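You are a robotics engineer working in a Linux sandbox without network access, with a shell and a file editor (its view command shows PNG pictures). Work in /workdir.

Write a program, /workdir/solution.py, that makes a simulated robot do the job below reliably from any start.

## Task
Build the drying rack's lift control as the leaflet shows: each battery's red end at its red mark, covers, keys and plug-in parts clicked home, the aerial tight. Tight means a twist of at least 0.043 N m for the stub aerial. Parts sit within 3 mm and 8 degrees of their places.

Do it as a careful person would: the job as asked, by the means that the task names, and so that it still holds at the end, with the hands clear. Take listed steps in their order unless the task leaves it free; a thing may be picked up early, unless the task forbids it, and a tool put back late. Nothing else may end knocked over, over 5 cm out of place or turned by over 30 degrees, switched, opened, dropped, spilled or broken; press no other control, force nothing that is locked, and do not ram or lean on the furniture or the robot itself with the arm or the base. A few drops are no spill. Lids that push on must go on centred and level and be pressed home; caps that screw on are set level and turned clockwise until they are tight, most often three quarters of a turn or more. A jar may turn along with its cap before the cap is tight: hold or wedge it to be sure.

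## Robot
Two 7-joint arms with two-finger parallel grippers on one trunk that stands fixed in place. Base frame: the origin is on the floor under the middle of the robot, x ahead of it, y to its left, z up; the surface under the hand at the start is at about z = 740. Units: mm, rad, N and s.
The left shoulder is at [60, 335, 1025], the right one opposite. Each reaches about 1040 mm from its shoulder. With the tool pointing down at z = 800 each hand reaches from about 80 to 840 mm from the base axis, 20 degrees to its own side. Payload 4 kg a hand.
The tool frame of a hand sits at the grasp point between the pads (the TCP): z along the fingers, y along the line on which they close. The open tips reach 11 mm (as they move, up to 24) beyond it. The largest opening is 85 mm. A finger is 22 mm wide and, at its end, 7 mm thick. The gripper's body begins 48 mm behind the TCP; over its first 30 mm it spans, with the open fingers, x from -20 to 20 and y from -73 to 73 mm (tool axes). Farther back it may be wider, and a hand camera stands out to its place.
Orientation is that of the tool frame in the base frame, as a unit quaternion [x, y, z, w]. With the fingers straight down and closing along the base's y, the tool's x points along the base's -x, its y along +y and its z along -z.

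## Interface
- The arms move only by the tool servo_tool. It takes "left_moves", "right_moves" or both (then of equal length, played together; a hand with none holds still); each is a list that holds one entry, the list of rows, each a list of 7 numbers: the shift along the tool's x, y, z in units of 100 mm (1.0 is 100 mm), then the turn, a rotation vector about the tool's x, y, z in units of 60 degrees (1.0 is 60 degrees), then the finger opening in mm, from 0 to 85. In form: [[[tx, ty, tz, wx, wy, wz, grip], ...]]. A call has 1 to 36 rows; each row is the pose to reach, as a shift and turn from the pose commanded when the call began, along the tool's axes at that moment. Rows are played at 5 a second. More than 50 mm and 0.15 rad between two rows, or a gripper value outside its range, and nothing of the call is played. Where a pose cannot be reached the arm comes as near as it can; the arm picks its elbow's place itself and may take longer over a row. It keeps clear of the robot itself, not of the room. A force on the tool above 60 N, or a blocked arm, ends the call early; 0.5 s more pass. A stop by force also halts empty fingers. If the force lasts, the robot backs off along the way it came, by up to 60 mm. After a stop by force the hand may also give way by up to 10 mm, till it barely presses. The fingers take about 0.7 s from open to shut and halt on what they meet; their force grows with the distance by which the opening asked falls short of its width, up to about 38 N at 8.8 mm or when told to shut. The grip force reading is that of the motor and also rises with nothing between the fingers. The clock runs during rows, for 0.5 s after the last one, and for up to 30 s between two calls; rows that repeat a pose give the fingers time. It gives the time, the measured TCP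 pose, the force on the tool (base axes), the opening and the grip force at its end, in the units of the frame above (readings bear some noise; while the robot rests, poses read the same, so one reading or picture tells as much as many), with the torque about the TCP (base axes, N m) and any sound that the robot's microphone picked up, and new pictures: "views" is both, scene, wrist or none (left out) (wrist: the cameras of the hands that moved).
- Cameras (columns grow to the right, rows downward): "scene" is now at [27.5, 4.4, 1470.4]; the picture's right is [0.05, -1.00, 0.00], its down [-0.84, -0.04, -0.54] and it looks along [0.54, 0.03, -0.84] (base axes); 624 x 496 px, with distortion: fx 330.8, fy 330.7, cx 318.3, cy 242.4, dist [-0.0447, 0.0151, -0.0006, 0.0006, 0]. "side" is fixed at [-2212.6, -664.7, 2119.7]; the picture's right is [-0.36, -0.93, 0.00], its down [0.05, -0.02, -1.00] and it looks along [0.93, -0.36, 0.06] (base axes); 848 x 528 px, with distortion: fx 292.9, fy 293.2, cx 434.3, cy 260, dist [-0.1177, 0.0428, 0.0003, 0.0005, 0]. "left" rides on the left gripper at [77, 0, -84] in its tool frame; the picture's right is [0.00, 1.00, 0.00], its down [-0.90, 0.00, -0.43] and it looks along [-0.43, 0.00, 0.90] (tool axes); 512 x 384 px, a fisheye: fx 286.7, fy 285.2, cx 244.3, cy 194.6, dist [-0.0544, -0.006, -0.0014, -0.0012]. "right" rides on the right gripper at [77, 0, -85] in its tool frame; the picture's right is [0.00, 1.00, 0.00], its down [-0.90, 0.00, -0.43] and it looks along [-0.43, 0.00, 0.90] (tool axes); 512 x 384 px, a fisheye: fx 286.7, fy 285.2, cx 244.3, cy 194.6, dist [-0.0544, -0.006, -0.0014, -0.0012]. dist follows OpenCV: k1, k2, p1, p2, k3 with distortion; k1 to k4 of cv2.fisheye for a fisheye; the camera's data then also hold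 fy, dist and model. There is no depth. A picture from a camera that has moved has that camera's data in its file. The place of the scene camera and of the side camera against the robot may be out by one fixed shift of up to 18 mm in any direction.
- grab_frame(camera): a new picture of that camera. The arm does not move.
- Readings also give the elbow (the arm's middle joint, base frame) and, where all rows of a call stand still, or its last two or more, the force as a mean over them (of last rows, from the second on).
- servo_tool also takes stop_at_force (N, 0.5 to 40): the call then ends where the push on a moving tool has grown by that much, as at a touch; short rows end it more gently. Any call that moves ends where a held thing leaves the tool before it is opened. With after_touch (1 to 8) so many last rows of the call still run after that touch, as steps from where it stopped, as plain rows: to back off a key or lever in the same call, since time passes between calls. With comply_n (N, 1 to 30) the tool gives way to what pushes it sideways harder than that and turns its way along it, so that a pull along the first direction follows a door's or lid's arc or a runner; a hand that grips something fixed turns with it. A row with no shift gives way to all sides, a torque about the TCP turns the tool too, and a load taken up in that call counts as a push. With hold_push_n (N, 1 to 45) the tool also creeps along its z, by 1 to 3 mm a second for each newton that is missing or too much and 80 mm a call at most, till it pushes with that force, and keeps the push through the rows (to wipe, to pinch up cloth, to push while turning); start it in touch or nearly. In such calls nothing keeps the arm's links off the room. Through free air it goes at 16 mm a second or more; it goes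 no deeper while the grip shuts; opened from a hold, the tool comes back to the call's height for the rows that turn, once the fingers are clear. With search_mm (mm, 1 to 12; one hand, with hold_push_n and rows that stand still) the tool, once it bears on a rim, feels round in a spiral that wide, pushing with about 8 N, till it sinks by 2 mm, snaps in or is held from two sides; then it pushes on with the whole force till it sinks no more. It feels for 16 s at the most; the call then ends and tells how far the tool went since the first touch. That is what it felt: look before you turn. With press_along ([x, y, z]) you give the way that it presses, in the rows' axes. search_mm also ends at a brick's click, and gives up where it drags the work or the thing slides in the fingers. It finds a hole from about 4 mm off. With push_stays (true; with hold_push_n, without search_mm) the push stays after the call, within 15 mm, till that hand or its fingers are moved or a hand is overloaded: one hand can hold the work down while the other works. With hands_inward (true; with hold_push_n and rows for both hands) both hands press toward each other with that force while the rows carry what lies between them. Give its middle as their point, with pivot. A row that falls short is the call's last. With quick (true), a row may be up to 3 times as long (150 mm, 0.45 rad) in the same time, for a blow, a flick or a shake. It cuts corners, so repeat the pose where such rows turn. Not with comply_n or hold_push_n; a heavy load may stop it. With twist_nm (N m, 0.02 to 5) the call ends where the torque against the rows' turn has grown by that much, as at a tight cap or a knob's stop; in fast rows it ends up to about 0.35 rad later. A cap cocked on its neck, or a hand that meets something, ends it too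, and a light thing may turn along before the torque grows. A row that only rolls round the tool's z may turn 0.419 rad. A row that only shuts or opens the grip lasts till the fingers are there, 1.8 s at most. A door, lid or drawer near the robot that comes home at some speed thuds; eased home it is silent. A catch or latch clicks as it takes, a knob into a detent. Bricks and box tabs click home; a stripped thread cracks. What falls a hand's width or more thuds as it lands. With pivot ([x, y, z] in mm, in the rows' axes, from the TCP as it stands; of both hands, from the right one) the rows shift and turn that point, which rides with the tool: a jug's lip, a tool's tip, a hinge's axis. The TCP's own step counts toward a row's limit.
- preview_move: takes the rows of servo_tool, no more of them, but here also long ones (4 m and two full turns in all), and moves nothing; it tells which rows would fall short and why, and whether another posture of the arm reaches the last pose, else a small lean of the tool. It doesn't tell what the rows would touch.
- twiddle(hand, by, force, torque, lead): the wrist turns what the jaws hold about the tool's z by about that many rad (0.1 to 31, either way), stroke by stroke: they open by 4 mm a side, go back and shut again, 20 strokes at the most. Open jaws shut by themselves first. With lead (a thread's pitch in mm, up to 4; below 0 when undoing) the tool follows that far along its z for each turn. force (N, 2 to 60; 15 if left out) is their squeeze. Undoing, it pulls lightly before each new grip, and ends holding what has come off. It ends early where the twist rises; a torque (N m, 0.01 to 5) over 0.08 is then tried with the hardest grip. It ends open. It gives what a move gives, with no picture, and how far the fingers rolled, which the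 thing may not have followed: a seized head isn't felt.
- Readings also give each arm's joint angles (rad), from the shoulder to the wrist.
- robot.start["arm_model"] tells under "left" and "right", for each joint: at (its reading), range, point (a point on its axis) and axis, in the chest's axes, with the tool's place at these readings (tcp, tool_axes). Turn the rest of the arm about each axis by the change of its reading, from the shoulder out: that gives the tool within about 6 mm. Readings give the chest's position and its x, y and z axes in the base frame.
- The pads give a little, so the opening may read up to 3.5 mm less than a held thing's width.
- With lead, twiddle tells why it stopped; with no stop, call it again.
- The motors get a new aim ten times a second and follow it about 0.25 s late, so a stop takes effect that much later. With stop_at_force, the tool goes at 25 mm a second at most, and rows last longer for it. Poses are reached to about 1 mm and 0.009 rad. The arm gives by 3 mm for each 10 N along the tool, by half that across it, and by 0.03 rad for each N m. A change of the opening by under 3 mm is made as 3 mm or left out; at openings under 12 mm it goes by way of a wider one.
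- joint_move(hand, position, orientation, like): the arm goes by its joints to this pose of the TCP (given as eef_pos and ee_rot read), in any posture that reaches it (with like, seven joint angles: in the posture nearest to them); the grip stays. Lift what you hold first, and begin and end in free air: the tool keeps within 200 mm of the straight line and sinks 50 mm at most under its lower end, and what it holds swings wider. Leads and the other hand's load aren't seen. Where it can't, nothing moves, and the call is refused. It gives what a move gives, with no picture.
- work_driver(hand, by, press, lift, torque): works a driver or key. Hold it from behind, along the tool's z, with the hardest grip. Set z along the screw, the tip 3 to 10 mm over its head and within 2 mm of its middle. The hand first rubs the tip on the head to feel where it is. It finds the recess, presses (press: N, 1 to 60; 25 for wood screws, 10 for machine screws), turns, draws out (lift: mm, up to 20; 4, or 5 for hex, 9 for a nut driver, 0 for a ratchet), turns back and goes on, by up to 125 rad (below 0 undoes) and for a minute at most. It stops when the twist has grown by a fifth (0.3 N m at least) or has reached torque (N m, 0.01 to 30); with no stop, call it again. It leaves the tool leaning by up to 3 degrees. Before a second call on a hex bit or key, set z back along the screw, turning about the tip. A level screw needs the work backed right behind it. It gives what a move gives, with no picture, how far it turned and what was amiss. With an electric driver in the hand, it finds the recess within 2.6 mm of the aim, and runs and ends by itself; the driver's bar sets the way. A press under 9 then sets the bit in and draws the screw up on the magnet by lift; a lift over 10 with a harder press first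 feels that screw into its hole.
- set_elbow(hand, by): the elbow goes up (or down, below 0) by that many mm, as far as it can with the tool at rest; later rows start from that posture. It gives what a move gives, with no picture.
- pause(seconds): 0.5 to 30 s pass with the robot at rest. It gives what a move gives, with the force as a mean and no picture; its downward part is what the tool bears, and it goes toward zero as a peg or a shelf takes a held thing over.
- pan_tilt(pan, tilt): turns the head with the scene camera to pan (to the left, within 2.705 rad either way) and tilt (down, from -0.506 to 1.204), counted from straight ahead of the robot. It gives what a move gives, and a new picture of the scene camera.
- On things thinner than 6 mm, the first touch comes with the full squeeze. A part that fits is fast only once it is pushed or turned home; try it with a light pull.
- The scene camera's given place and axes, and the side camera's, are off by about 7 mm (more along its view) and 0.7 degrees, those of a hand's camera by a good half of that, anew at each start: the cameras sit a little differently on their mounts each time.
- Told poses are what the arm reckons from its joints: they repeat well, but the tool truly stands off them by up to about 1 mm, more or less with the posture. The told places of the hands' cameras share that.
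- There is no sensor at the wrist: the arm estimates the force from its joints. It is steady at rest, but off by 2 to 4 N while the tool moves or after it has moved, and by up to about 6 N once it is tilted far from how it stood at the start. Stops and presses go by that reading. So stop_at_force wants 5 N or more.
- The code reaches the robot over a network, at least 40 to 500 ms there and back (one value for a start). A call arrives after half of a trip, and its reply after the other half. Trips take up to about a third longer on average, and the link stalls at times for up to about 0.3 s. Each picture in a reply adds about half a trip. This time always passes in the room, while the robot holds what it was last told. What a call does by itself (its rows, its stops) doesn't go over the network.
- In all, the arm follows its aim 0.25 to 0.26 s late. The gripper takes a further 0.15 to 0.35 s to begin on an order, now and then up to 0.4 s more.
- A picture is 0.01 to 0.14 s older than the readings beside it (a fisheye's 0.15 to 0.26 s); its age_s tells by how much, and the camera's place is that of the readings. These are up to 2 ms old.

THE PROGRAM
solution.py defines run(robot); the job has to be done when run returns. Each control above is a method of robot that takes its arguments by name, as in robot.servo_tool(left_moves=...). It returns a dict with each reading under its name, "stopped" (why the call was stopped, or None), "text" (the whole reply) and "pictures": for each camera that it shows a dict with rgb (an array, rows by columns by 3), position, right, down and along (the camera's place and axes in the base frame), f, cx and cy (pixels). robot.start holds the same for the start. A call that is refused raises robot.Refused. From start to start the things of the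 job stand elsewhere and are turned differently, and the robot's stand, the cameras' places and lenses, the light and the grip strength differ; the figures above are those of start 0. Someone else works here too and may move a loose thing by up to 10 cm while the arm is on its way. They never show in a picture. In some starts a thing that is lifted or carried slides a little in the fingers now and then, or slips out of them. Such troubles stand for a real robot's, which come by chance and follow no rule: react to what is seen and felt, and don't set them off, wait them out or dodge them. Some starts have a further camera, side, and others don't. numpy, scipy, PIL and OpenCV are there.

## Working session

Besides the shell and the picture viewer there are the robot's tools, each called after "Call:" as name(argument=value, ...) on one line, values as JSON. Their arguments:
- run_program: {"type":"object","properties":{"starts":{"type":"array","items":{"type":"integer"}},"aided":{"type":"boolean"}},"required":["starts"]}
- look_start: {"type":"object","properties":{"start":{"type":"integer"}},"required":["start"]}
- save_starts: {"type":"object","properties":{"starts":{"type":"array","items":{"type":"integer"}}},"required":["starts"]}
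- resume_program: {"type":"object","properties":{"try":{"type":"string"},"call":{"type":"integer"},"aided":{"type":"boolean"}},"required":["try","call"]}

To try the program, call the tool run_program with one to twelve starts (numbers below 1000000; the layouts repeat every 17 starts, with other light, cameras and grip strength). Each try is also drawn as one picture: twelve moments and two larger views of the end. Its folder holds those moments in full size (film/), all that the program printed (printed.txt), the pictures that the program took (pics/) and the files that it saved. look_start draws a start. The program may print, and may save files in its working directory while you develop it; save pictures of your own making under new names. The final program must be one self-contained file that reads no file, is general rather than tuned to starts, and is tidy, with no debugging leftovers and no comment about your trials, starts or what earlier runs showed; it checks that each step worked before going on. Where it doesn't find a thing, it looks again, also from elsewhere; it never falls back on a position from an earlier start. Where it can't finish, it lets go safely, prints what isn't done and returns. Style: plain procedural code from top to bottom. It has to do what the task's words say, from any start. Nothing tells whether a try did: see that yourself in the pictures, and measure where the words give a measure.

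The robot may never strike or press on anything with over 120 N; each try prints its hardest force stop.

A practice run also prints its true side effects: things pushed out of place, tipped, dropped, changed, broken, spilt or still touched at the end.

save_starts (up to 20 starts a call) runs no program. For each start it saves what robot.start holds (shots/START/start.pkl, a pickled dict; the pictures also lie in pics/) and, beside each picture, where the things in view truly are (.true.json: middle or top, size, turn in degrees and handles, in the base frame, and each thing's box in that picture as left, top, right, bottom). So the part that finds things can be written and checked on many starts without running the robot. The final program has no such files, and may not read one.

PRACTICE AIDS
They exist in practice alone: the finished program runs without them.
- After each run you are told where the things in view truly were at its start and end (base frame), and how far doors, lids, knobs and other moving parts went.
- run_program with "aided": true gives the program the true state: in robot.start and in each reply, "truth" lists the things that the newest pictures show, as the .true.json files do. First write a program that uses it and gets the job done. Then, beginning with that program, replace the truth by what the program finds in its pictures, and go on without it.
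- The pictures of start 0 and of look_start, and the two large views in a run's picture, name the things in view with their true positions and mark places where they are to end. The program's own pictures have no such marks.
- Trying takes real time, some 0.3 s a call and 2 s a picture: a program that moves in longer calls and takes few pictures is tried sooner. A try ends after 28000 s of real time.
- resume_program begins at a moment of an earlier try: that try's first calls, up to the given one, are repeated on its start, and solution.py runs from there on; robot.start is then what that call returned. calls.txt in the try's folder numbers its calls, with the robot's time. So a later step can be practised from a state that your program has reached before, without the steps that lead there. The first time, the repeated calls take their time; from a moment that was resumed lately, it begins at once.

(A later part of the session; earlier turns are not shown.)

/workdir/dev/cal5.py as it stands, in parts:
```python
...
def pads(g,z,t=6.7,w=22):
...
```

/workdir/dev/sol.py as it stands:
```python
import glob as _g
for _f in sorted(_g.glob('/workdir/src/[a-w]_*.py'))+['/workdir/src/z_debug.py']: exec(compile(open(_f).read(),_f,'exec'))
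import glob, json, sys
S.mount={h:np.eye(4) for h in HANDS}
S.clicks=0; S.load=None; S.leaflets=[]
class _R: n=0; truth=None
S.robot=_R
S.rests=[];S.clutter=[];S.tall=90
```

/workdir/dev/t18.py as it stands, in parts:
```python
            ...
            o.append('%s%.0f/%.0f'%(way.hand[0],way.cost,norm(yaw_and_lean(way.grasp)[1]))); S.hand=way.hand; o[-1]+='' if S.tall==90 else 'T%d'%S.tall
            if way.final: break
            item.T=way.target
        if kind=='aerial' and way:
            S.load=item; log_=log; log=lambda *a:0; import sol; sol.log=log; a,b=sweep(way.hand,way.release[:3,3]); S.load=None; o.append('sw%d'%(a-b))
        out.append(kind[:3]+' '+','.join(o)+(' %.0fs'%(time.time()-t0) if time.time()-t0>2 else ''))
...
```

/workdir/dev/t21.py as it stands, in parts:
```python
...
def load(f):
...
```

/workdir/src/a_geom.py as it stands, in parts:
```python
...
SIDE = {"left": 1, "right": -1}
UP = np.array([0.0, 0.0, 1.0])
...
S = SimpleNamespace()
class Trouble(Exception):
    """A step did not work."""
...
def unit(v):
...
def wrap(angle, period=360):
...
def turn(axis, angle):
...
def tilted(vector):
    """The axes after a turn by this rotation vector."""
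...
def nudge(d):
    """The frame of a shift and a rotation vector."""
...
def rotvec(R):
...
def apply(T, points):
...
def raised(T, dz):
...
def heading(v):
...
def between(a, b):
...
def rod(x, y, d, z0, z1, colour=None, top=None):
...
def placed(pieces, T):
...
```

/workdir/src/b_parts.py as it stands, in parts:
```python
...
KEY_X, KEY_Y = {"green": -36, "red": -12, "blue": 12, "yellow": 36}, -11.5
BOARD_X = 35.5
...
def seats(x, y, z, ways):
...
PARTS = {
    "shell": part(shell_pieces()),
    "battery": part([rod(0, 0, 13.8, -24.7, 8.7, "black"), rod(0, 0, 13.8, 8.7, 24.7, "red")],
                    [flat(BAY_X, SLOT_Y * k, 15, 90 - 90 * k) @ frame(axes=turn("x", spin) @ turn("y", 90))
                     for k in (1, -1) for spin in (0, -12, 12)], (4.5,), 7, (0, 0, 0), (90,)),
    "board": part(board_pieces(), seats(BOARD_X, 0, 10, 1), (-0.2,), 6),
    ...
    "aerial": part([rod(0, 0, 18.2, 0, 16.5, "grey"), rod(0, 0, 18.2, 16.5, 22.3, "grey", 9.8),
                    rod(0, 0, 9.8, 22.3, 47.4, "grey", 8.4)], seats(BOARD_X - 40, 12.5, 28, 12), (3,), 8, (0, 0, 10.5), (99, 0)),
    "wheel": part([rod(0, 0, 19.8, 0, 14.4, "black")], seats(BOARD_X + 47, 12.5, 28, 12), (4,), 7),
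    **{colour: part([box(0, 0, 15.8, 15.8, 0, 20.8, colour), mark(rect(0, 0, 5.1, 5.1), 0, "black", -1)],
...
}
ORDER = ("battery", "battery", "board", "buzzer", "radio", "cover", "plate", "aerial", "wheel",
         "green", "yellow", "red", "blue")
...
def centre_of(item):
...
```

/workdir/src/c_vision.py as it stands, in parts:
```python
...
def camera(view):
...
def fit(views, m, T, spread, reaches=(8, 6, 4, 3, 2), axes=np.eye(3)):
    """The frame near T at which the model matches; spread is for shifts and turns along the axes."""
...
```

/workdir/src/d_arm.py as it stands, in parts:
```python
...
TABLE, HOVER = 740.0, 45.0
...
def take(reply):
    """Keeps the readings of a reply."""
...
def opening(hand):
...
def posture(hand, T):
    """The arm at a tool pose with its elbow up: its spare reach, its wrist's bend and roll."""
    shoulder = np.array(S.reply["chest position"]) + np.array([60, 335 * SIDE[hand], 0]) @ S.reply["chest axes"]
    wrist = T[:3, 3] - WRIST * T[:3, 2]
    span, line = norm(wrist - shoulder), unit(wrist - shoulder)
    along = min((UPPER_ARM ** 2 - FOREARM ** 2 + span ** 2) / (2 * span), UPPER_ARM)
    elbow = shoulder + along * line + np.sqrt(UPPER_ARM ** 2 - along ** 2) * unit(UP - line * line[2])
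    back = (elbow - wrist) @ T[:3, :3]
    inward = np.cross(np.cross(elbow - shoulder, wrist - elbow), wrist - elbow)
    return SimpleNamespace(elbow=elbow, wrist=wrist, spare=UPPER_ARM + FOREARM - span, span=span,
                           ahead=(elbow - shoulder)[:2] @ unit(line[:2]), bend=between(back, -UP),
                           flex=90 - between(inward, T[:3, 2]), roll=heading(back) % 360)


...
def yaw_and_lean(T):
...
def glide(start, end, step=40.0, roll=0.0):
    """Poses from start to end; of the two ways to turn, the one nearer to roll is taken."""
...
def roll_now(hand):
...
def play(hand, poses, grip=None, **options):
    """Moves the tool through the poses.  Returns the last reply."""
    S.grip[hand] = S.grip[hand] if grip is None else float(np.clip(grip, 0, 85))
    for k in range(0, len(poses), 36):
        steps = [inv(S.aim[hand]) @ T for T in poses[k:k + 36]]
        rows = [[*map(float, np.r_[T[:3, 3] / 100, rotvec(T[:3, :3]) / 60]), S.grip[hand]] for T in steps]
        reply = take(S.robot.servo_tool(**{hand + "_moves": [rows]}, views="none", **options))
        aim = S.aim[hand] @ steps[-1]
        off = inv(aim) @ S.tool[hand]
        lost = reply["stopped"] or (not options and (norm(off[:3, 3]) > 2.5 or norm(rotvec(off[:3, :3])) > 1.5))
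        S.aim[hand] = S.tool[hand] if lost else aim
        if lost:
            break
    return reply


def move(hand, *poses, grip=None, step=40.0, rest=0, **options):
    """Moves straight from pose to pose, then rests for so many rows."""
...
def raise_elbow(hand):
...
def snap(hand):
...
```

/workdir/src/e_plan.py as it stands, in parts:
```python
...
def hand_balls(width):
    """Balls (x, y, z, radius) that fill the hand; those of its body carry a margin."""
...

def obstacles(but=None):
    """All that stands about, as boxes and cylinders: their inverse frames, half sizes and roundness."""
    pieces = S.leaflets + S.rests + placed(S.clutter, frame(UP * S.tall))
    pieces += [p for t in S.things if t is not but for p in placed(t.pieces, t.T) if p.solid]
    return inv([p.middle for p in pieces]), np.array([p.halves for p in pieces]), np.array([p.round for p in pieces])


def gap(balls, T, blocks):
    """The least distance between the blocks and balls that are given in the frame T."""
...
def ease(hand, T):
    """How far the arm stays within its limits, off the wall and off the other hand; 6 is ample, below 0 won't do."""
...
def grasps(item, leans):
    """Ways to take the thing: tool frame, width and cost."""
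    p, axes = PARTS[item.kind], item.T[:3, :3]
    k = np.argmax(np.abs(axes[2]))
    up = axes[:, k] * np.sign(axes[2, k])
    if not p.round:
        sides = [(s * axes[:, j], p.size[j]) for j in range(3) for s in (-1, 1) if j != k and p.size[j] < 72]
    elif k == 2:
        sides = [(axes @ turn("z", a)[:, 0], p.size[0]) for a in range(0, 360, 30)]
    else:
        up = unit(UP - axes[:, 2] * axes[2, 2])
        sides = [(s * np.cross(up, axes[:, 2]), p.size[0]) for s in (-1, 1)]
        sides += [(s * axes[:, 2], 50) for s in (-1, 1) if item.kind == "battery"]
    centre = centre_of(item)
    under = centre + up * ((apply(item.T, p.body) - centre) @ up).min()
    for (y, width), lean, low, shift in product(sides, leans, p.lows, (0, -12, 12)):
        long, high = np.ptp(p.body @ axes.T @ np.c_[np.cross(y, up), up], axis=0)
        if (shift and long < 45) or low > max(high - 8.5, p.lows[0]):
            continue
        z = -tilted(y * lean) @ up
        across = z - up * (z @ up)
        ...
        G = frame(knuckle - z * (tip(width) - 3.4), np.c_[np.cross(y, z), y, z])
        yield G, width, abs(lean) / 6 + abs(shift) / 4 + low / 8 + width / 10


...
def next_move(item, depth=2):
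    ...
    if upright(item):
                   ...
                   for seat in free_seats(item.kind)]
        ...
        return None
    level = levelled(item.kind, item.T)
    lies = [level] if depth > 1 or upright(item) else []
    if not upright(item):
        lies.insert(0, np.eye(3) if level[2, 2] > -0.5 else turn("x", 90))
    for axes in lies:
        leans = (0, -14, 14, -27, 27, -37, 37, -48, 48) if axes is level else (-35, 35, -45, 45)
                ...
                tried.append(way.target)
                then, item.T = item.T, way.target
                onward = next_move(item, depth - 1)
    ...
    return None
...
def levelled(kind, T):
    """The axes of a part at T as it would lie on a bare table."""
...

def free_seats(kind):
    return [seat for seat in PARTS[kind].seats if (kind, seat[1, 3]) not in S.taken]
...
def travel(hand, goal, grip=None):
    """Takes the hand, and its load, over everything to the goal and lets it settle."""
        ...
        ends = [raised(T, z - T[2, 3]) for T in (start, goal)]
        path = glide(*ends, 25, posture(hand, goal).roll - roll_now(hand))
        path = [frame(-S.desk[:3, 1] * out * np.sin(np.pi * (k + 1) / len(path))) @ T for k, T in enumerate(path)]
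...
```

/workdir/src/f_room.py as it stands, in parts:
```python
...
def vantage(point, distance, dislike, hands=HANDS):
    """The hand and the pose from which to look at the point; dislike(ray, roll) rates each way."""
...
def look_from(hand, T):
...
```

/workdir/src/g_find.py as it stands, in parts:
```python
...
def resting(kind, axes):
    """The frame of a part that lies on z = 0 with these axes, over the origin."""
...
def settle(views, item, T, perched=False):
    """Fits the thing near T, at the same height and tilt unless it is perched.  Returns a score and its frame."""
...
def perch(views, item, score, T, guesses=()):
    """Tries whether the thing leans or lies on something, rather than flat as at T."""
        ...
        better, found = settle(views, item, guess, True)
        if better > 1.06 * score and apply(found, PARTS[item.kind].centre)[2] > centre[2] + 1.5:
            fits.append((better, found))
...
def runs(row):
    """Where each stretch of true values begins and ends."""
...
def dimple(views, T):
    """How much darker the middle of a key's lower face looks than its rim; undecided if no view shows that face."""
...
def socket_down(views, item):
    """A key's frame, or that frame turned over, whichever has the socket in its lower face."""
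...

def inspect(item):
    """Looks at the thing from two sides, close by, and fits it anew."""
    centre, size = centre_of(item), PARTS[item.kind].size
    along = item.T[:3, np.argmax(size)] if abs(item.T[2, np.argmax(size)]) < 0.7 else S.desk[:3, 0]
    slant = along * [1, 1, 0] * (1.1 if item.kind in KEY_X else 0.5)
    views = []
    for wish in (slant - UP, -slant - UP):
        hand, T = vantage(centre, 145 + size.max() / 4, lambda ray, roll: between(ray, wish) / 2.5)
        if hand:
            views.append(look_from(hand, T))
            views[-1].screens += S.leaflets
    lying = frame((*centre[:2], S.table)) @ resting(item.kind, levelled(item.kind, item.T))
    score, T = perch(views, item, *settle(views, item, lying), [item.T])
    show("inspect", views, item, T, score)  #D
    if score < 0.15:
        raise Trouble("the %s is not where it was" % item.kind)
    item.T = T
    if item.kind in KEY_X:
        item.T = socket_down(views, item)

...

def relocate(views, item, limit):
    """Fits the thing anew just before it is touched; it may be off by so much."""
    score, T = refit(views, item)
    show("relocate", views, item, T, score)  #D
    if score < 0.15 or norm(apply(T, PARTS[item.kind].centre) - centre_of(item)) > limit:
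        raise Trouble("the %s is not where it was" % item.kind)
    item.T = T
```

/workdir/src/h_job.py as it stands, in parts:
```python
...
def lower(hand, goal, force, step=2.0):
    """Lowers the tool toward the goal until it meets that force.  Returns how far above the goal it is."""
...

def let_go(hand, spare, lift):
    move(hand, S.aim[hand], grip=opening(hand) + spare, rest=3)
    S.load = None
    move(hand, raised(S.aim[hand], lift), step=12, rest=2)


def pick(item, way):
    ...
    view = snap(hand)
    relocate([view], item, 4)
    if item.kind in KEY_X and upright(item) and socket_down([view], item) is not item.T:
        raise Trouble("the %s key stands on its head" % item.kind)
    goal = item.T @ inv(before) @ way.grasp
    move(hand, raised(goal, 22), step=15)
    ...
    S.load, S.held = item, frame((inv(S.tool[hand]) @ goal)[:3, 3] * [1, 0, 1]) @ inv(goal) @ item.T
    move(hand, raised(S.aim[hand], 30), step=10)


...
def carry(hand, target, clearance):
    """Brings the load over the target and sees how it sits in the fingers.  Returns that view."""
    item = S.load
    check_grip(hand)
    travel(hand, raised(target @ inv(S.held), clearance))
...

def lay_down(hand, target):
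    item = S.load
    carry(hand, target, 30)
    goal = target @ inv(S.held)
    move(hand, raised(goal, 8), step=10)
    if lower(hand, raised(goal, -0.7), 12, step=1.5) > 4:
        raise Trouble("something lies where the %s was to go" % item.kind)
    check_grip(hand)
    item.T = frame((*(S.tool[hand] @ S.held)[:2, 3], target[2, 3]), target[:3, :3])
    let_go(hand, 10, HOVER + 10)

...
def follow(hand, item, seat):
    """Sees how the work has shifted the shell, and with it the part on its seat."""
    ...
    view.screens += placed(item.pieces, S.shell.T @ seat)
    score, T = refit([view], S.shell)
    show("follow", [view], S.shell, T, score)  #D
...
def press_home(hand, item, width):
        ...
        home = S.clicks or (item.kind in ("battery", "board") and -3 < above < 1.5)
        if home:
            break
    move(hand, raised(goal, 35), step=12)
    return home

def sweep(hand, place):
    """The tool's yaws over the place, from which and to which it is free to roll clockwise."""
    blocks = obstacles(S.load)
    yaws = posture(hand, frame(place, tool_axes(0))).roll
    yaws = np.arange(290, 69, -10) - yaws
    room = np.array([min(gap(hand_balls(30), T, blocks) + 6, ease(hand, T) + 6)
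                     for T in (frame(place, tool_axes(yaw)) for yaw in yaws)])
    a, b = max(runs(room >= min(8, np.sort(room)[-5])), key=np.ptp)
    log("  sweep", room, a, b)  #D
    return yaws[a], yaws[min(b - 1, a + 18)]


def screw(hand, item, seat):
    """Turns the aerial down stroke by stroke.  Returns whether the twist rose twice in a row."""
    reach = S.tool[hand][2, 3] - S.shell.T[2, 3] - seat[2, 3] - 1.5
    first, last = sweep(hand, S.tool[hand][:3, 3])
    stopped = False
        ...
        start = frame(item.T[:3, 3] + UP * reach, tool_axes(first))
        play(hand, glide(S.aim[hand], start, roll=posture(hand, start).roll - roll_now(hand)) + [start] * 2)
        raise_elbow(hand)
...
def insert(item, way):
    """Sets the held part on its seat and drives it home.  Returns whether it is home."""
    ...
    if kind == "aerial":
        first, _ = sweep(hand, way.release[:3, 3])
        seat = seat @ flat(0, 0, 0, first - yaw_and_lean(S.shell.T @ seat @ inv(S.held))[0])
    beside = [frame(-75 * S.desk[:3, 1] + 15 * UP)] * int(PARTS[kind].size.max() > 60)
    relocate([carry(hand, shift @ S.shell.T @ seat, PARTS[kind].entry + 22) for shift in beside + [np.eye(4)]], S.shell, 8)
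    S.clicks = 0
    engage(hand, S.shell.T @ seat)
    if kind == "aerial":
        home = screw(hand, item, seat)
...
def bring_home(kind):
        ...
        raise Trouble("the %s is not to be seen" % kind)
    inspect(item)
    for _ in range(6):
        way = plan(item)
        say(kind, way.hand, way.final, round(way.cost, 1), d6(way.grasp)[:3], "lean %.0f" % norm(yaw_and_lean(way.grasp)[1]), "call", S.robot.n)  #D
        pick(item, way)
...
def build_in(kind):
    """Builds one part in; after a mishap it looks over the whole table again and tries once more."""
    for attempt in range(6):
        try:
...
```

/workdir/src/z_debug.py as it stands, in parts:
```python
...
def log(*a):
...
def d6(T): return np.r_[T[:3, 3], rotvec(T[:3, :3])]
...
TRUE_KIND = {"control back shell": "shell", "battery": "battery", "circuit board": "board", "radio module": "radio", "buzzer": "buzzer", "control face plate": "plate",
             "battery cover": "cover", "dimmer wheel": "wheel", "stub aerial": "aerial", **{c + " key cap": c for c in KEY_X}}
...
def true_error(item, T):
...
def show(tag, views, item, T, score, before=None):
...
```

View /workdir/pics/v.jpg

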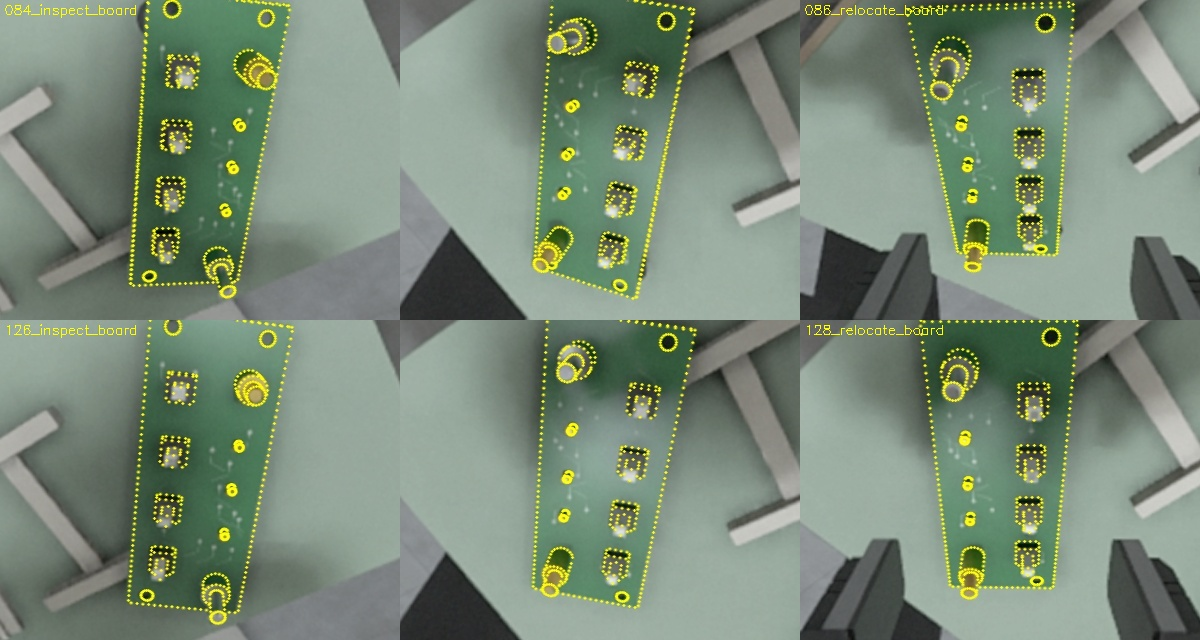

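```bash
cd /workdir; cat > dev/ed.py <<'E'
def sub(f,a,b):
    f='/workdir/src/'+f+'.py'; s=open(f).read(); assert s.count(a)==1,(f,a,s.count(a)); open(f,'w').write(s.replace(a,b))
def fn(f,name,new):
    "replace a whole top-level function"
    import re
    f='/workdir/src/'+f+'.py'; s=open(f).read()
    m=re.search(r'^def %s\(.*?(?=^\S|\Z)'%name,s,re.S|re.M); assert m,name
    body=m.group(0); tail=body[len(body.rstrip('\n')):]
    open(f,'w').write(s[:m.start()]+(new.strip('\n')+tail if new.strip() else '')+s[m.end():])
E
cd dev; python3 - <<'E'
from ed import *
# parts
sub('b_parts','(4.5,), 7, (0, 0, 0), (90,))','(4.5,), 8.5, (0, 0, 0), (90,))')
sub('b_parts','''rod(0, 0, 9.8, 22.3, 47.4, "grey", 8.4)], seats(''','''rod(0, 0, 9.8, 22.3, 45.5, "grey", 8.5), rod(0, 0, 8.5, 45.5, 48.6, "grey", 4.5)],
                   seats(''')
sub('b_parts','''seats(BOARD_X + 47, 12.5, 28, 12), (4,), 7),''','''seats(BOARD_X + 47, 12.5, 28, 12), (4,), 7, tilts=(0, 90)),''')
sub('b_parts','''ORDER = (''','''SOCKETED = ("wheel", *KEY_X)
ORDER = (''')
# arm
sub('d_arm','''                           flex=90 - between(inward, T[:3, 2]), roll=heading(back) % 360)''','''                           flex=90 - between(inward, T[:3, 2]), roll=heading(back) % 360, bearing=heading(line))''')
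fn('d_arm','roll_now','''
def winding(hand, goal):
    """By how much the tool has to yaw to get to the goal without the wrist passing its stop."""
    now = 180 - SIDE[hand] * np.degrees(S.reply[hand + "_joint angles"][6])
    yaws = []
    for T, roll in ((S.aim[hand], now), (goal, posture(hand, goal).roll)):
        rough = roll + posture(hand, T).bearing
        yaws.append(rough + wrap(yaw_and_lean(T)[0] - rough))
    return yaws[1] - yaws[0]
''')
sub('d_arm','''        S.aim[hand] = S.tool[hand] if lost else aim
''','''        S.aim[hand] = S.tool[hand] if lost else aim
        if S.load and hand == S.hand and (opening(hand) < 6 or "left the tool" in (reply["stopped"] or "")):
            item, S.load = S.load, None
            raise Trouble("the %s slipped out" % item.kind)
''')
sub('e_plan','''glide(*ends, 25, posture(hand, goal).roll - roll_now(hand))''','''glide(*ends, 25, winding(hand, goal))''')
# planning
fn('e_plan','upright','''
def askew(item):
    """Whether it is the thin board with one long edge raised; the fingers then have to take it level."""
    return item.kind == "board" and abs(item.T[2, 1]) > 0.12


def upright(item):
    return abs(item.T[2, 2]) < 0.5 if item.kind == "battery" else item.T[2, 2] > 0.9 and not askew(item)
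''')
sub('e_plan','''    if not p.round:
        sides = [(s * axes[:, j], p.size[j]) for j in range(3) for s in (-1, 1) if j != k and p.size[j] < 72]
    elif k == 2:
        sides = [(axes @ turn("z", a)[:, 0], p.size[0]) for a in range(0, 360, 30)]
    else:
        up = unit(UP - axes[:, 2] * axes[2, 2])
        sides = [(s * np.cross(up, axes[:, 2]), p.size[0]) for s in (-1, 1)]
        sides += [(s * axes[:, 2], 50) for s in (-1, 1) if item.kind == "battery"]
''','''    if askew(item) or (p.round and k != 2):
        axis = axes[:, 2 if p.round else 0]
        up = unit(UP - axis * axis[2])
        sides = [(s * np.cross(up, axis), p.size[1]) for s in (-1, 1)]
        sides += [(s * axis, 50) for s in (-1, 1) if item.kind == "battery"]
    elif p.round:
        sides = [(axes @ turn("z", a)[:, 0], p.size[0]) for a in range(0, 360, 30)]
    else:
        sides = [(s * axes[:, j], p.size[j]) for j in range(3) for s in (-1, 1) if j != k and p.size[j] < 72]
''')
sub('e_plan','''yield G, width, abs(lean) / 6 + abs''','''yield G, width, abs(lean) / min(p.size[2], 6) + abs''')
sub('e_plan','''    level = levelled(item.kind, item.T)
    lies = [level] if depth > 1 or upright(item) else []
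    if not upright(item):
        lies.insert(0, np.eye(3) if level[2, 2] > -0.5 else turn("x", 90))
''','''    level = item.T[:3, :3] if askew(item) else levelled(item.kind, item.T)
    lies = [level] if depth > 1 or upright(item) else []
    if not upright(item) and not askew(item):
        lies.insert(0, np.eye(3) if level[2, 2] > -0.5 else turn("x", 90))
''')
sub('e_plan','''then, item.T = item.T, way.target''','''then, item.T = item.T, on_bare_table(item.kind, way.target)''')
sub('e_plan','''def free_seats(kind):''','''def on_bare_table(kind, T):
    return frame((*apply(T, PARTS[kind].centre)[:2], S.table)) @ resting(kind, levelled(kind, T))


def free_seats(kind):''')
# finding
sub('g_find','better > 1.06 * score','better > 1.15 * score')
fn('g_find','inspect','''
def inspect(item):
    """Looks at the thing from two sides, close by, and fits it anew."""
    along = item.T[:3, 2 if abs(item.T[2, 2]) < 0.7 else 0]
    slant = along * [1, 1, 0] * (1.1 if item.kind in SOCKETED and not upright(item) else 0.5)
    views = []
    for wish in (slant - UP, -slant - UP):
        hand, T = vantage(centre_of(item), 145 + PARTS[item.kind].size.max() / 4, lambda ray, roll: between(ray, wish) / 2.5)
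        if hand:
            views.append(look_from(hand, T))
            views[-1].screens += S.leaflets
    score, T = perch(views, item, *refit(views, item, on_bare_table(item.kind, item.T)), [item.T])
    show("inspect", views, item, T, score)  #D
    if score < 0.08:
        raise Trouble("the %s is not where it was" % item.kind)
    item.T = T
    if item.kind in SOCKETED:
        item.T = socket_down(views, item)
''')
fn('g_find','refit','''
def refit(views, item, T):
    """Fits the thing at T, or a little beside it if that is clearly better."""
    first = settle(views, item, T)
    others = [settle(views, item, frame(step * S.desk[:3, k]) @ T) for step in (-3.5, 3.5) for k in (0, 1)]
    best = max(others, key=lambda found: found[0])
    return best if best[0] > 1.2 * first[0] else first
''')
fn('g_find','relocate','''
def relocate(views, item, limit):
    """Fits the thing anew just before it is touched; it may be off by so much.  A flat view only confirms it."""
    score, T = refit(views, item, item.T)
    show("relocate", views, item, T, score)  #D
    steep = between(camera(views[-1])[:3, 3] - centre_of(item), UP) < 55
    if score < 0.08 or norm(apply(T, PARTS[item.kind].centre) - centre_of(item)) > limit + 3 * (not steep):
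        raise Trouble("the %s is not where it was" % item.kind)
    item.T = T if steep else item.T
''')
H='h_job'
fn(H,'let_go','''
def let_go(hand, spare, lift):
    S.load = None
    move(hand, S.aim[hand], grip=opening(hand) + spare, rest=3)
    move(hand, raised(S.aim[hand], lift), step=12, rest=2)
''')
sub(H,'''    if item.kind in KEY_X and upright(item) and socket_down([view], item) is not item.T:
        raise Trouble("the %s key stands on its head" % item.kind)
''','')
sub(H,'''    move(hand, raised(S.aim[hand], 30), step=10)
''','''    if way.final:
        view_load(hand)
    move(hand, raised(S.aim[hand], 30), step=10)
''')
fn(H,'in_hand','''
def view_load(hand):
    """Sees how the load sits between the pads.  Returns the view, and how far that is from what was thought."""
    view, item, found = snap(hand), S.load, []
    for shift, spin in ((0, 0), (-3, 0), (3, 0), (-6, 0), (6, 0), (0, -8), (0, 8)):
        start = view.tool @ S.held @ frame(PARTS[item.kind].centre)
        start = frame(start[:3, 3] + shift * view.tool[:3, 0], tilted(spin * view.tool[:3, 1]) @ start[:3, :3])
        found.append(fit([view], item.model, start @ frame(-PARTS[item.kind].centre), [1, .3, .03, .5, 1, .5],
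                         (6, 4, 3, 2), view.tool[:3, :3]))
    best = max(found, key=lambda fitted: fitted[1])
    T, share = best if best[1] > 1.3 * found[0][1] else found[0]
    log("  slide", [round(float(s), 2) for _, s in found])  #D
    show("hold", [view], item, T, share, view.tool @ S.held)  #D
    change, S.held = inv(view.tool @ S.held) @ T, inv(view.tool) @ T
    view.screens += placed(item.pieces, T)
    return view, norm(apply(change, PARTS[item.kind].centre) - PARTS[item.kind].centre) + norm(rotvec(change[:3, :3])) / 4
''')
fn(H,'carry','''
def sight(hand, seat):
    """Brings the load over its seat and sees just where the two are; a large load first looks past itself."""
    kind, views = S.load.kind, []
    for aside in (1, 0) if PARTS[kind].size.max() > 60 else (0,):
        over = frame(UP * (PARTS[kind].entry + 22) + aside * (15 * UP - 75 * S.desk[:3, 1]))
        travel(hand, over @ S.shell.T @ seat @ inv(S.held))
        view, slide = view_load(hand)
        if slide > 2.2:
            raise Trouble("the %s slid in the fingers" % kind)
        views.append(view)
    relocate(views, S.shell, 8)
''')
fn(H,'check_grip','')
fn(H,'lay_down','''
def lay_down(hand, target):
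    """Lowers the load at the target until it is borne, and lets it go."""
    item, goal = S.load, target @ inv(S.held)
    travel(hand, raised(goal, 30))
    move(hand, raised(goal, 12), step=10)
    lower(hand, raised(goal, -4), 8, step=1.5)
    item.T = frame((*(S.tool[hand] @ S.held)[:2, 3], target[2, 3]), target[:3, :3])
    let_go(hand, 10, HOVER + 10)
''')
fn(H,'engage','''
def engage(hand, seat):
    """Sets the held part on its seat; where it meets a rim it tries the likeliest spot next."""
    entry = PARTS[S.load.kind].entry
    grid = np.stack(np.meshgrid(*[np.arange(-3, 3.1, 0.25)] * 2), -1)
    belief, S.clicks = np.exp(-norm(grid, axis=2) / 0.6), 0
    for hop in range(16):
        if hop % 4 == 0:
            sight(hand, seat)
        goal = S.shell.T @ seat @ inv(S.held)
        aim = frame((*grid[np.unravel_index(cv2.GaussianBlur(belief, (0, 0), 2).argmax(), belief.shape)], 0)) @ goal
        move(hand, raised(aim, entry + 3), step=6)
        lag = inv(S.tool[hand]) @ S.aim[hand]
        log("  lag", d6(lag))  #D
        lower(hand, raised(aim, -8) @ nudge(0.7 * np.r_[lag[:3, 3], rotvec(lag[:3, :3])]), 8, step=1.5)
        miss = S.tool[hand][:3, 3] - goal[:3, 3]
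        log("  engage", S.load.kind, aim[:2, 3] - goal[:2, 3], miss, S.clicks)  #D
        if miss[2] < entry - 2 or S.clicks:
            return
        belief *= 1 - 0.85 * np.exp(-(norm(grid - miss[:2], axis=2) / 0.7) ** 4)
        move(hand, raised(S.aim[hand], 3))
    raise Trouble("the %s does not go in" % S.load.kind)
''')
sub(H,'refit([view], S.shell)','refit([view], S.shell, S.shell.T)')
sub(H,'''        if home:
            break
    move(hand, raised(goal, 35)''','''        if home or above < -3:
            break
    move(hand, raised(goal, 35)''')
fn(H,'sweep','''
def sweep(hand, place):
    """The tool's yaws over the place, from which and to which it is free to roll clockwise."""
    blocks = obstacles(S.load, S.shell)
    yaws = np.arange(290, 69, -10) - posture(hand, frame(place, tool_axes(0))).roll
    room = np.array([min(gap(hand_balls(30), T, blocks), 2 * ease(hand, T) + 6)
                     for T in (frame(place, tool_axes(yaw)) for yaw in yaws)])
    a, b = max(runs(room >= min(10, np.sort(room)[-6])), key=np.ptp)
    log("  sweep", a, b, room.round().astype(int))  #D
    return yaws[a], yaws[min(b - 1, a + 18)]
''')
sub('e_plan','def obstacles(but=None):','def obstacles(*but):')
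sub('e_plan','if t is not but for p','if not any(t is other for other in but) for p')
fn(H,'screw','''
def screw(hand, item, seat, first, last):
    """Turns the aerial down in strokes between the two yaws.  Returns whether the twist rose twice in a row."""
    reach = S.tool[hand][2, 3] - S.shell.T[2, 3] - seat[2, 3] - 1.5
    stopped, rolled = False, 0.0
    while rolled < 50:
        by, torque = (0.5, 0.075) if stopped else (np.radians(first - last), 0.05)
        why = take(S.robot.twiddle(hand=hand, by=float(by), force=20, torque=torque, lead=1.5))["stopped"] or ""
        S.load, S.aim[hand], S.grip[hand] = None, S.tool[hand], 30.0
        if (stopped and "twist" in why) or "nothing" in why:
            return "twist" in why
        stopped, rolled = "twist" in why, rolled + by
        follow(hand, item, seat)
        start = frame(item.T[:3, 3] + UP * reach, tool_axes(first))
        play(hand, glide(S.aim[hand], start, roll=winding(hand, start)) + [start] * 2)
        raise_elbow(hand)
    return False
''')
sub(H,'first, _ = sweep','first, last = sweep')
sub(H,'''    beside = [frame(-75 * S.desk[:3, 1] + 15 * UP)] * int(PARTS[kind].size.max() > 60)
    relocate([carry(hand, shift @ S.shell.T @ seat, PARTS[kind].entry + 22) for shift in beside + [np.eye(4)]], S.shell, 8)
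    S.clicks = 0
    engage(hand, S.shell.T @ seat)
''','''    engage(hand, seat)
''')
sub(H,'screw(hand, item, seat)\n    else','screw(hand, item, seat, first, last)\n    else')
sub(H,'''    inspect(item)
    for _ in range(6):
        way''','''    for _ in range(6):
        inspect(item)
        way''')
sub(H,'''            return
        else:
            inspect(item)
''','''            return
''')
sub(H,'for attempt in range(6)','for attempt in range(8)')
E
cat > t26.py <<'E'
from t21 import *
import sol
for f in sys.argv[1:]:
    d,views,item=load(f)
    if not views: continue
    a,Ta=refit(views,item,on_bare_table(item.kind,item.T)); b,Tb=perch(views,item,a,Ta,[item.T])
    print(f[-34:-4],'flat %.2f'%a,'final %.2f'%b,true_error(item,Tb),'z%.1f'%(apply(Tb,PARTS[item.kind].centre)[2]-apply(Ta,PARTS[item.kind].centre)[2]),'tilt %.0f'%between(Tb[:3,2],UP),'roll %.2f'%Tb[2,1] if item.kind=='board' else '', '%.2f %.2f'%(dimple(views,Tb),dimple(views,Tb@frame(UP*PARTS[item.kind].size[2],turn("x",180)))) if item.kind in SOCKETED else '')
E
export OMP_NUM_THREADS=1 OPENBLAS_NUM_THREADS=1; python3 t26.py ../runs/028_start[03]/*_inspect_*.pkl ../runs/028_start[12]/*_inspect_{wheel,aerial}.pkl
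```

```text
028_start0/046_inspect_battery flat 0.00 final 0.00 ERR [21.6 -2.9  2.9] tilt 50 z3.4 tilt 73  
028_start0/082_inspect_battery flat 0.40 final 0.40 ERR [-0.6  0.  -0.6] tilt 135 z0.0 tilt 90  
028_start0/104_inspect_battery flat 0.44 final 0.52 ERR [-1.2  0.9  0.9] tilt 50 z1.5 tilt 88  
028_start0/146_inspect_battery flat 0.50 final 0.50 ERR [-0.1 -0.8 -0.6] tilt 45 z0.0 tilt 90  
s/028_start0/169_inspect_board flat 0.54 final 0.54 ERR [ 0.4 -0.5 -1.1] tilt 0 z0.0 tilt 0 roll -0.00 
/028_start0/195_inspect_buzzer flat 0.62 final 0.62 ERR [-0.4 -0.4 -0.5] tilt 0 z0.0 tilt 0  
s/028_start0/213_inspect_radio flat 0.64 final 0.64 ERR [-0.6 -0.7 -0.8] tilt 0 z0.0 tilt 0  
s/028_start0/239_inspect_cover flat 0.92 final 0.92 ERR [ 0.2 -0.7 -0.8] tilt 0 z0.0 tilt 0  
s/028_start0/262_inspect_plate flat 0.78 final 0.78 ERR [-0.5 -0.5 -0.8] tilt 0 z0.0 tilt 0  
/028_start0/281_inspect_aerial flat 0.28 final 0.28 ERR [-0.1 -0.6 -0.7] tilt 99 z0.0 tilt 99  
/028_start0/330_inspect_aerial flat 0.32 final 0.32 ERR [-0.  -0.4 -0.7] tilt 99 z0.0 tilt 99  
s/028_start0/384_inspect_wheel flat 0.45 final 0.45 ERR [-0.1  0.6 -0.3] tilt 0 z0.0 tilt 0  0.12 -0.03
s/028_start0/426_inspect_green flat 0.55 final 0.55 ERR [-0.4 -0.7 -0.6] tilt 90 z0.0 tilt 90  0.61 0.01
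/028_start0/461_inspect_yellow flat 0.68 final 0.68 ERR [ 0.1 -0.6 -0.6] tilt 90 z0.0 tilt 90  0.77 -0.01
uns/028_start0/494_inspect_red flat 0.63 final 0.63 ERR [ 0.2  0.  -0.6] tilt 90 z0.0 tilt 90  0.84 0.08
ns/028_start0/551_inspect_blue flat 0.45 final 0.45 ERR [-0.3 -0.7 -0.6] tilt 90 z0.0 tilt 90  0.01 1.37
028_start3/040_inspect_battery flat 0.23 final 0.32 ERR [-0.4  0.6 -0.8] tilt 16 z3.8 tilt 80  
028_start3/063_inspect_battery flat 0.22 final 0.31 ERR [-0.6  0.8 -0. ] tilt 0 z4.6 tilt 89  
s/028_start3/084_inspect_board flat 0.11 final 0.34 ERR [ 0.2  0.3 -0.5] tilt 14 z6.0 tilt 14 roll -0.25 
s/028_start3/126_inspect_board flat 0.18 final 0.39 ERR [-0.8  0.3 -0.6] tilt 5 z5.6 tilt 5 roll -0.06 
/028_start3/149_inspect_buzzer flat 0.25 final 0.25 ERR [-0.3  0.2 -0.6] tilt 0 z0.0 tilt 0  
s/028_start3/169_inspect_radio flat 0.38 final 0.38 ERR [-0.5  0.1 -0.8] tilt 0 z0.0 tilt 0  
s/028_start3/265_inspect_radio flat 0.56 final 0.56 ERR [ 0.2 -0.5 -0.8] tilt 0 z0.0 tilt 0  
s/028_start3/295_inspect_cover flat 0.52 final 0.52 ERR [ 0.7 -0.3 -0.8] tilt 0 z0.0 tilt 0  
s/028_start3/315_inspect_plate flat 0.66 final 0.66 ERR [-0.  -0.2 -0.8] tilt 0 z0.0 tilt 0  
/028_start3/334_inspect_aerial flat 0.29 final 0.29 ERR [ 0.3 -0.3 -0.7] tilt 99 z0.0 tilt 99  
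/028_start3/398_inspect_aerial flat 0.29 final 0.29 ERR [-1.5  0.5 -0.7] tilt 99 z0.0 tilt 99  
/028_start3/448_inspect_aerial flat 0.27 final 0.27 ERR [-0.7  0.1 -0.7] tilt 99 z0.0 tilt 99  
s/028_start3/510_inspect_wheel flat 0.40 final 0.40 ERR [ 0.5  0.4 -0.3] tilt 0 z0.0 tilt 0  0.12 -0.03
s/028_start3/535_inspect_wheel flat 0.01 final 0.01 ERR [-26.4  11.   -0.3] tilt 180 z0.0 tilt 0  0.12 0.07
s/028_start3/569_inspect_wheel flat 0.13 final 0.13 ERR [ 0.9 -0.8 -0.3] tilt 180 z0.0 tilt 0  0.12 1.54
s/028_start3/600_inspect_wheel flat 0.14 final 0.14 ERR [-0.7  0.2 -0.3] tilt 180 z0.0 tilt 0  0.12 1.43
s/028_start3/638_inspect_wheel flat 0.33 final 0.33 ERR [ 0.1 -1.2 -0.3] tilt 180 z0.0 tilt 0  0.12 1.71
s/028_start3/734_inspect_wheel flat 0.23 final 0.23 ERR [-0.8  0.5 -0.3] tilt 180 z0.0 tilt 0  0.12 1.57
s/028_start3/797_inspect_wheel flat 0.01 final 0.01 ERR [-67.1  -5.6  -0.3] tilt 180 z0.0 tilt 0  0.12 0.03
s/028_start3/830_inspect_wheel flat 0.17 final 0.17 ERR [ 0.4  0.4 -0.3] tilt 180 z0.0 tilt 0  0.12 1.56
s/028_start1/271_inspect_wheel flat 0.20 final 0.20 ERR [-0.2  1.4 -0.2] tilt 0 z0.0 tilt 0  0.12 0.01
s/028_start1/299_inspect_wheel flat 0.01 final 0.01 ERR [-31.6 -33.7  32. ] tilt 180 z32.2 tilt 4  0.12 -0.02
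s/028_start1/336_inspect_wheel flat 0.16 final 0.20 ERR [0.7 0.8 1.4] tilt 180 z1.6 tilt 7  0.12 1.47
s/028_start1/435_inspect_wheel flat 0.13 final 0.13 ERR [-0.6  2.4 -0.2] tilt 180 z0.0 tilt 0  0.12 1.39
s/028_start1/474_inspect_wheel flat 0.10 final 0.10 ERR [-0.5  2.1 -0.2] tilt 180 z0.0 tilt 0  0.12 1.41
s/028_start1/513_inspect_wheel flat 0.18 final 0.18 ERR [-0.   1.2 -0.2] tilt 180 z0.0 tilt 0  0.12 1.70
s/028_start1/613_inspect_wheel flat 0.13 final 0.16 ERR [-0.9  1.9  1.6] tilt 180 z1.8 tilt 2  0.12 1.69
/028_start2/1047_inspect_wheel flat 0.01 final 0.02 ERR [-50.1 -18.4  26. ] tilt 180 z26.3 tilt 22  0.12 0.08
/028_start2/1084_inspect_wheel flat 0.31 final 0.31 ERR [-0.5 -0.8 -0.3] tilt 180 z0.0 tilt 0  0.12 1.85
/028_start2/1112_inspect_wheel flat 0.02 final 0.05 ERR [ -2.9 -12.6 -25. ] tilt 145 z7.3 tilt 18  0.12 0.02
s/028_start2/659_inspect_wheel flat 0.44 final 0.44 ERR [ 0.3  0.  -0.3] tilt 0 z0.0 tilt 0  0.12 0.02
s/028_start2/686_inspect_wheel flat 0.01 final 0.02 ERR [-1.6 71.3 13.2] tilt 180 z13.5 tilt 3  0.12 0.01
s/028_start2/722_inspect_wheel flat 0.39 final 0.39 ERR [ 0.1 -0.6 -0.3] tilt 180 z0.0 tilt 0  0.12 1.79
s/028_start2/821_inspect_wheel flat 0.46 final 0.46 ERR [ 0.1 -0.5 -0.3] tilt 180 z0.0 tilt 0  0.12 1.69
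s/028_start2/847_inspect_wheel flat 0.01 final 0.02 ERR [-55.6 -13.4   4.5] tilt 180 z4.8 tilt 21  0.12 -0.02
s/028_start2/886_inspect_wheel flat 0.31 final 0.31 ERR [ 0.5 -0.4 -0.3] tilt 180 z0.0 tilt 0  0.12 1.77
s/028_start2/986_inspect_wheel flat 0.26 final 0.26 ERR [-0.1 -0.5 -0.3] tilt 180 z0.0 tilt 0  0.12 1.79
/028_start1/208_inspect_aerial flat 0.16 final 0.16 ERR [ 1.   1.8 -0.6] tilt 99 z0.0 tilt 99  
/028_start2/398_inspect_aerial flat 0.29 final 0.29 ERR [-0.  -0.1 -0.7] tilt 99 z0.0 tilt 99  
/028_start2/519_inspect_aerial flat 0.00 final 0.01 ERR [ -6.  -61.5  21.1] tilt 99 z5.6 tilt 10  
/028_start2/556_inspect_aerial flat 0.18 final 0.18 ERR [ 0.3 -1.  -0.7] tilt 99 z0.0 tilt 99  
/028_start2/594_inspect_aerial flat 0.22 final 0.22 ERR [ 0.6 -0.9 -0.7] tilt 99 z0.0 tilt 99  
```

```bash
cd /workdir/dev; export OMP_NUM_THREADS=1 OPENBLAS_NUM_THREADS=1; cat > t27.py <<'E'
from t21 import *
import sol, collections
res=collections.defaultdict(list)
VAR={'raw':lambda I:I,'log':lambda I:130*np.log(I+30),'log10':lambda I:110*np.log(I+10),'chroma':None}
def chroma(I):
    L=130*np.log(I+30); m=L.mean(2,keepdims=True); return m+2.0*(cv2.GaussianBlur(L-m,(0,0),0.7))
VAR['chroma']=chroma
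for f in sys.argv[1:]:
    d,views,item=load(f)
    if not views or not d['truth']: continue
    L=[t for t in d['truth'] if TRUE_KIND.get(t['name'])==item.kind]
    if not L: continue
    p=PARTS[item.kind]; T0=d['T']; c=apply(T0,(p.low+p.high)/2); t=min(L,key=lambda t:norm(c-t['centre']))
    if norm(c-t['centre'])>5 or abs(c[2]-t['centre'][2])>1.3: continue
    T0=frame((np.array(t['centre'])-c)*[1,1,0]+[0.8,-0.8,0])@T0
    raw=[v.image for v in views]
    for name,fun in VAR.items():
        for v,I in zip(views,raw): v.image=np.float32(fun(I))
        s,T=settle(views,item,T0); e=norm((apply(T,(p.low+p.high)/2)-t['centre'])[:2])
        res[(item.kind if item.kind not in KEY_X else 'key',name)].append((s,e))
for k in sorted(res):
    r=np.array(res[k]); print(k,len(r),'score min %.2f med %.2f'%(r[:,0].min(),np.median(r[:,0])),'err rms %.2f max %.1f'%(np.sqrt((r[:,1]**2).mean()),r[:,1].max()))
E
python3 t27.py ../runs/028_start*/*_{inspect,relocate}_*.pkl
```

```text
('aerial', 'chroma') 28 score min 0.24 med 0.33 err rms 1.33 max 3.3
('aerial', 'log') 28 score min 0.22 med 0.33 err rms 1.36 max 3.3
('aerial', 'log10') 28 score min 0.23 med 0.34 err rms 1.33 max 3.3
('aerial', 'raw') 28 score min 0.16 med 0.27 err rms 1.38 max 3.4
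('battery', 'chroma') 22 score min 0.33 med 0.57 err rms 1.37 max 2.5
('battery', 'log') 22 score min 0.35 med 0.57 err rms 1.37 max 2.5
('battery', 'log10') 22 score min 0.35 med 0.57 err rms 1.38 max 2.6
('battery', 'raw') 22 score min 0.28 med 0.50 err rms 1.32 max 2.3
('board', 'chroma') 10 score min 0.41 med 0.55 err rms 0.64 max 1.2
('board', 'log') 10 score min 0.40 med 0.54 err rms 0.64 max 1.2
('board', 'log10') 10 score min 0.40 med 0.54 err rms 0.64 max 1.2
('board', 'raw') 10 score min 0.34 med 0.49 err rms 0.67 max 1.2
('buzzer', 'chroma') 8 score min 0.30 med 0.70 err rms 0.61 max 0.9
('buzzer', 'log') 8 score min 0.30 med 0.70 err rms 0.61 max 0.9
('buzzer', 'log10') 8 score min 0.31 med 0.72 err rms 0.61 max 0.9
('buzzer', 'raw') 8 score min 0.25 med 0.62 err rms 0.62 max 0.9
('cover', 'chroma') 8 score min 0.48 med 0.82 err rms 0.86 max 1.7
('cover', 'log') 8 score min 0.48 med 0.82 err rms 0.86 max 1.7
('cover', 'log10') 8 score min 0.48 med 0.82 err rms 0.87 max 1.7
('cover', 'raw') 8 score min 0.52 med 0.83 err rms 0.88 max 1.6
('key', 'chroma') 13 score min 0.58 med 0.81 err rms 0.88 max 1.5
('key', 'log') 13 score min 0.55 med 0.78 err rms 0.90 max 1.5
('key', 'log10') 13 score min 0.52 med 0.78 err rms 0.83 max 1.5
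('key', 'raw') 13 score min 0.46 med 0.69 err rms 0.89 max 1.4
('plate', 'chroma') 8 score min 0.42 med 0.47 err rms 0.82 max 1.6
('plate', 'log') 8 score min 0.42 med 0.47 err rms 0.83 max 1.6
('plate', 'log10') 8 score min 0.37 med 0.43 err rms 0.82 max 1.6
('plate', 'raw') 8 score min 0.58 med 0.65 err rms 0.84 max 1.6
('radio', 'chroma') 10 score min 0.31 med 0.68 err rms 1.08 max 1.7
('radio', 'log') 10 score min 0.29 med 0.66 err rms 1.08 max 1.7
('radio', 'log10') 10 score min 0.30 med 0.66 err rms 1.06 max 1.7
('radio', 'raw') 10 score min 0.26 med 0.62 err rms 1.12 max 1.8
('shell', 'chroma') 55 score min 0.13 med 0.52 err rms 0.96 max 2.6
('shell', 'log') 55 score min 0.14 med 0.51 err rms 0.96 max 2.5
('shell', 'log10') 55 score min 0.13 med 0.51 err rms 0.95 max 2.5
('shell', 'raw') 55 score min 0.17 med 0.47 err rms 0.97 max 2.6
('wheel', 'chroma') 29 score min 0.20 med 0.51 err rms 1.13 max 2.4
('wheel', 'log') 29 score min 0.19 med 0.50 err rms 1.14 max 2.4
('wheel', 'log10') 29 score min 0.22 med 0.52 err rms 1.13 max 2.3
('wheel', 'raw') 29 score min 0.10 med 0.42 err rms 1.12 max 2.5
```

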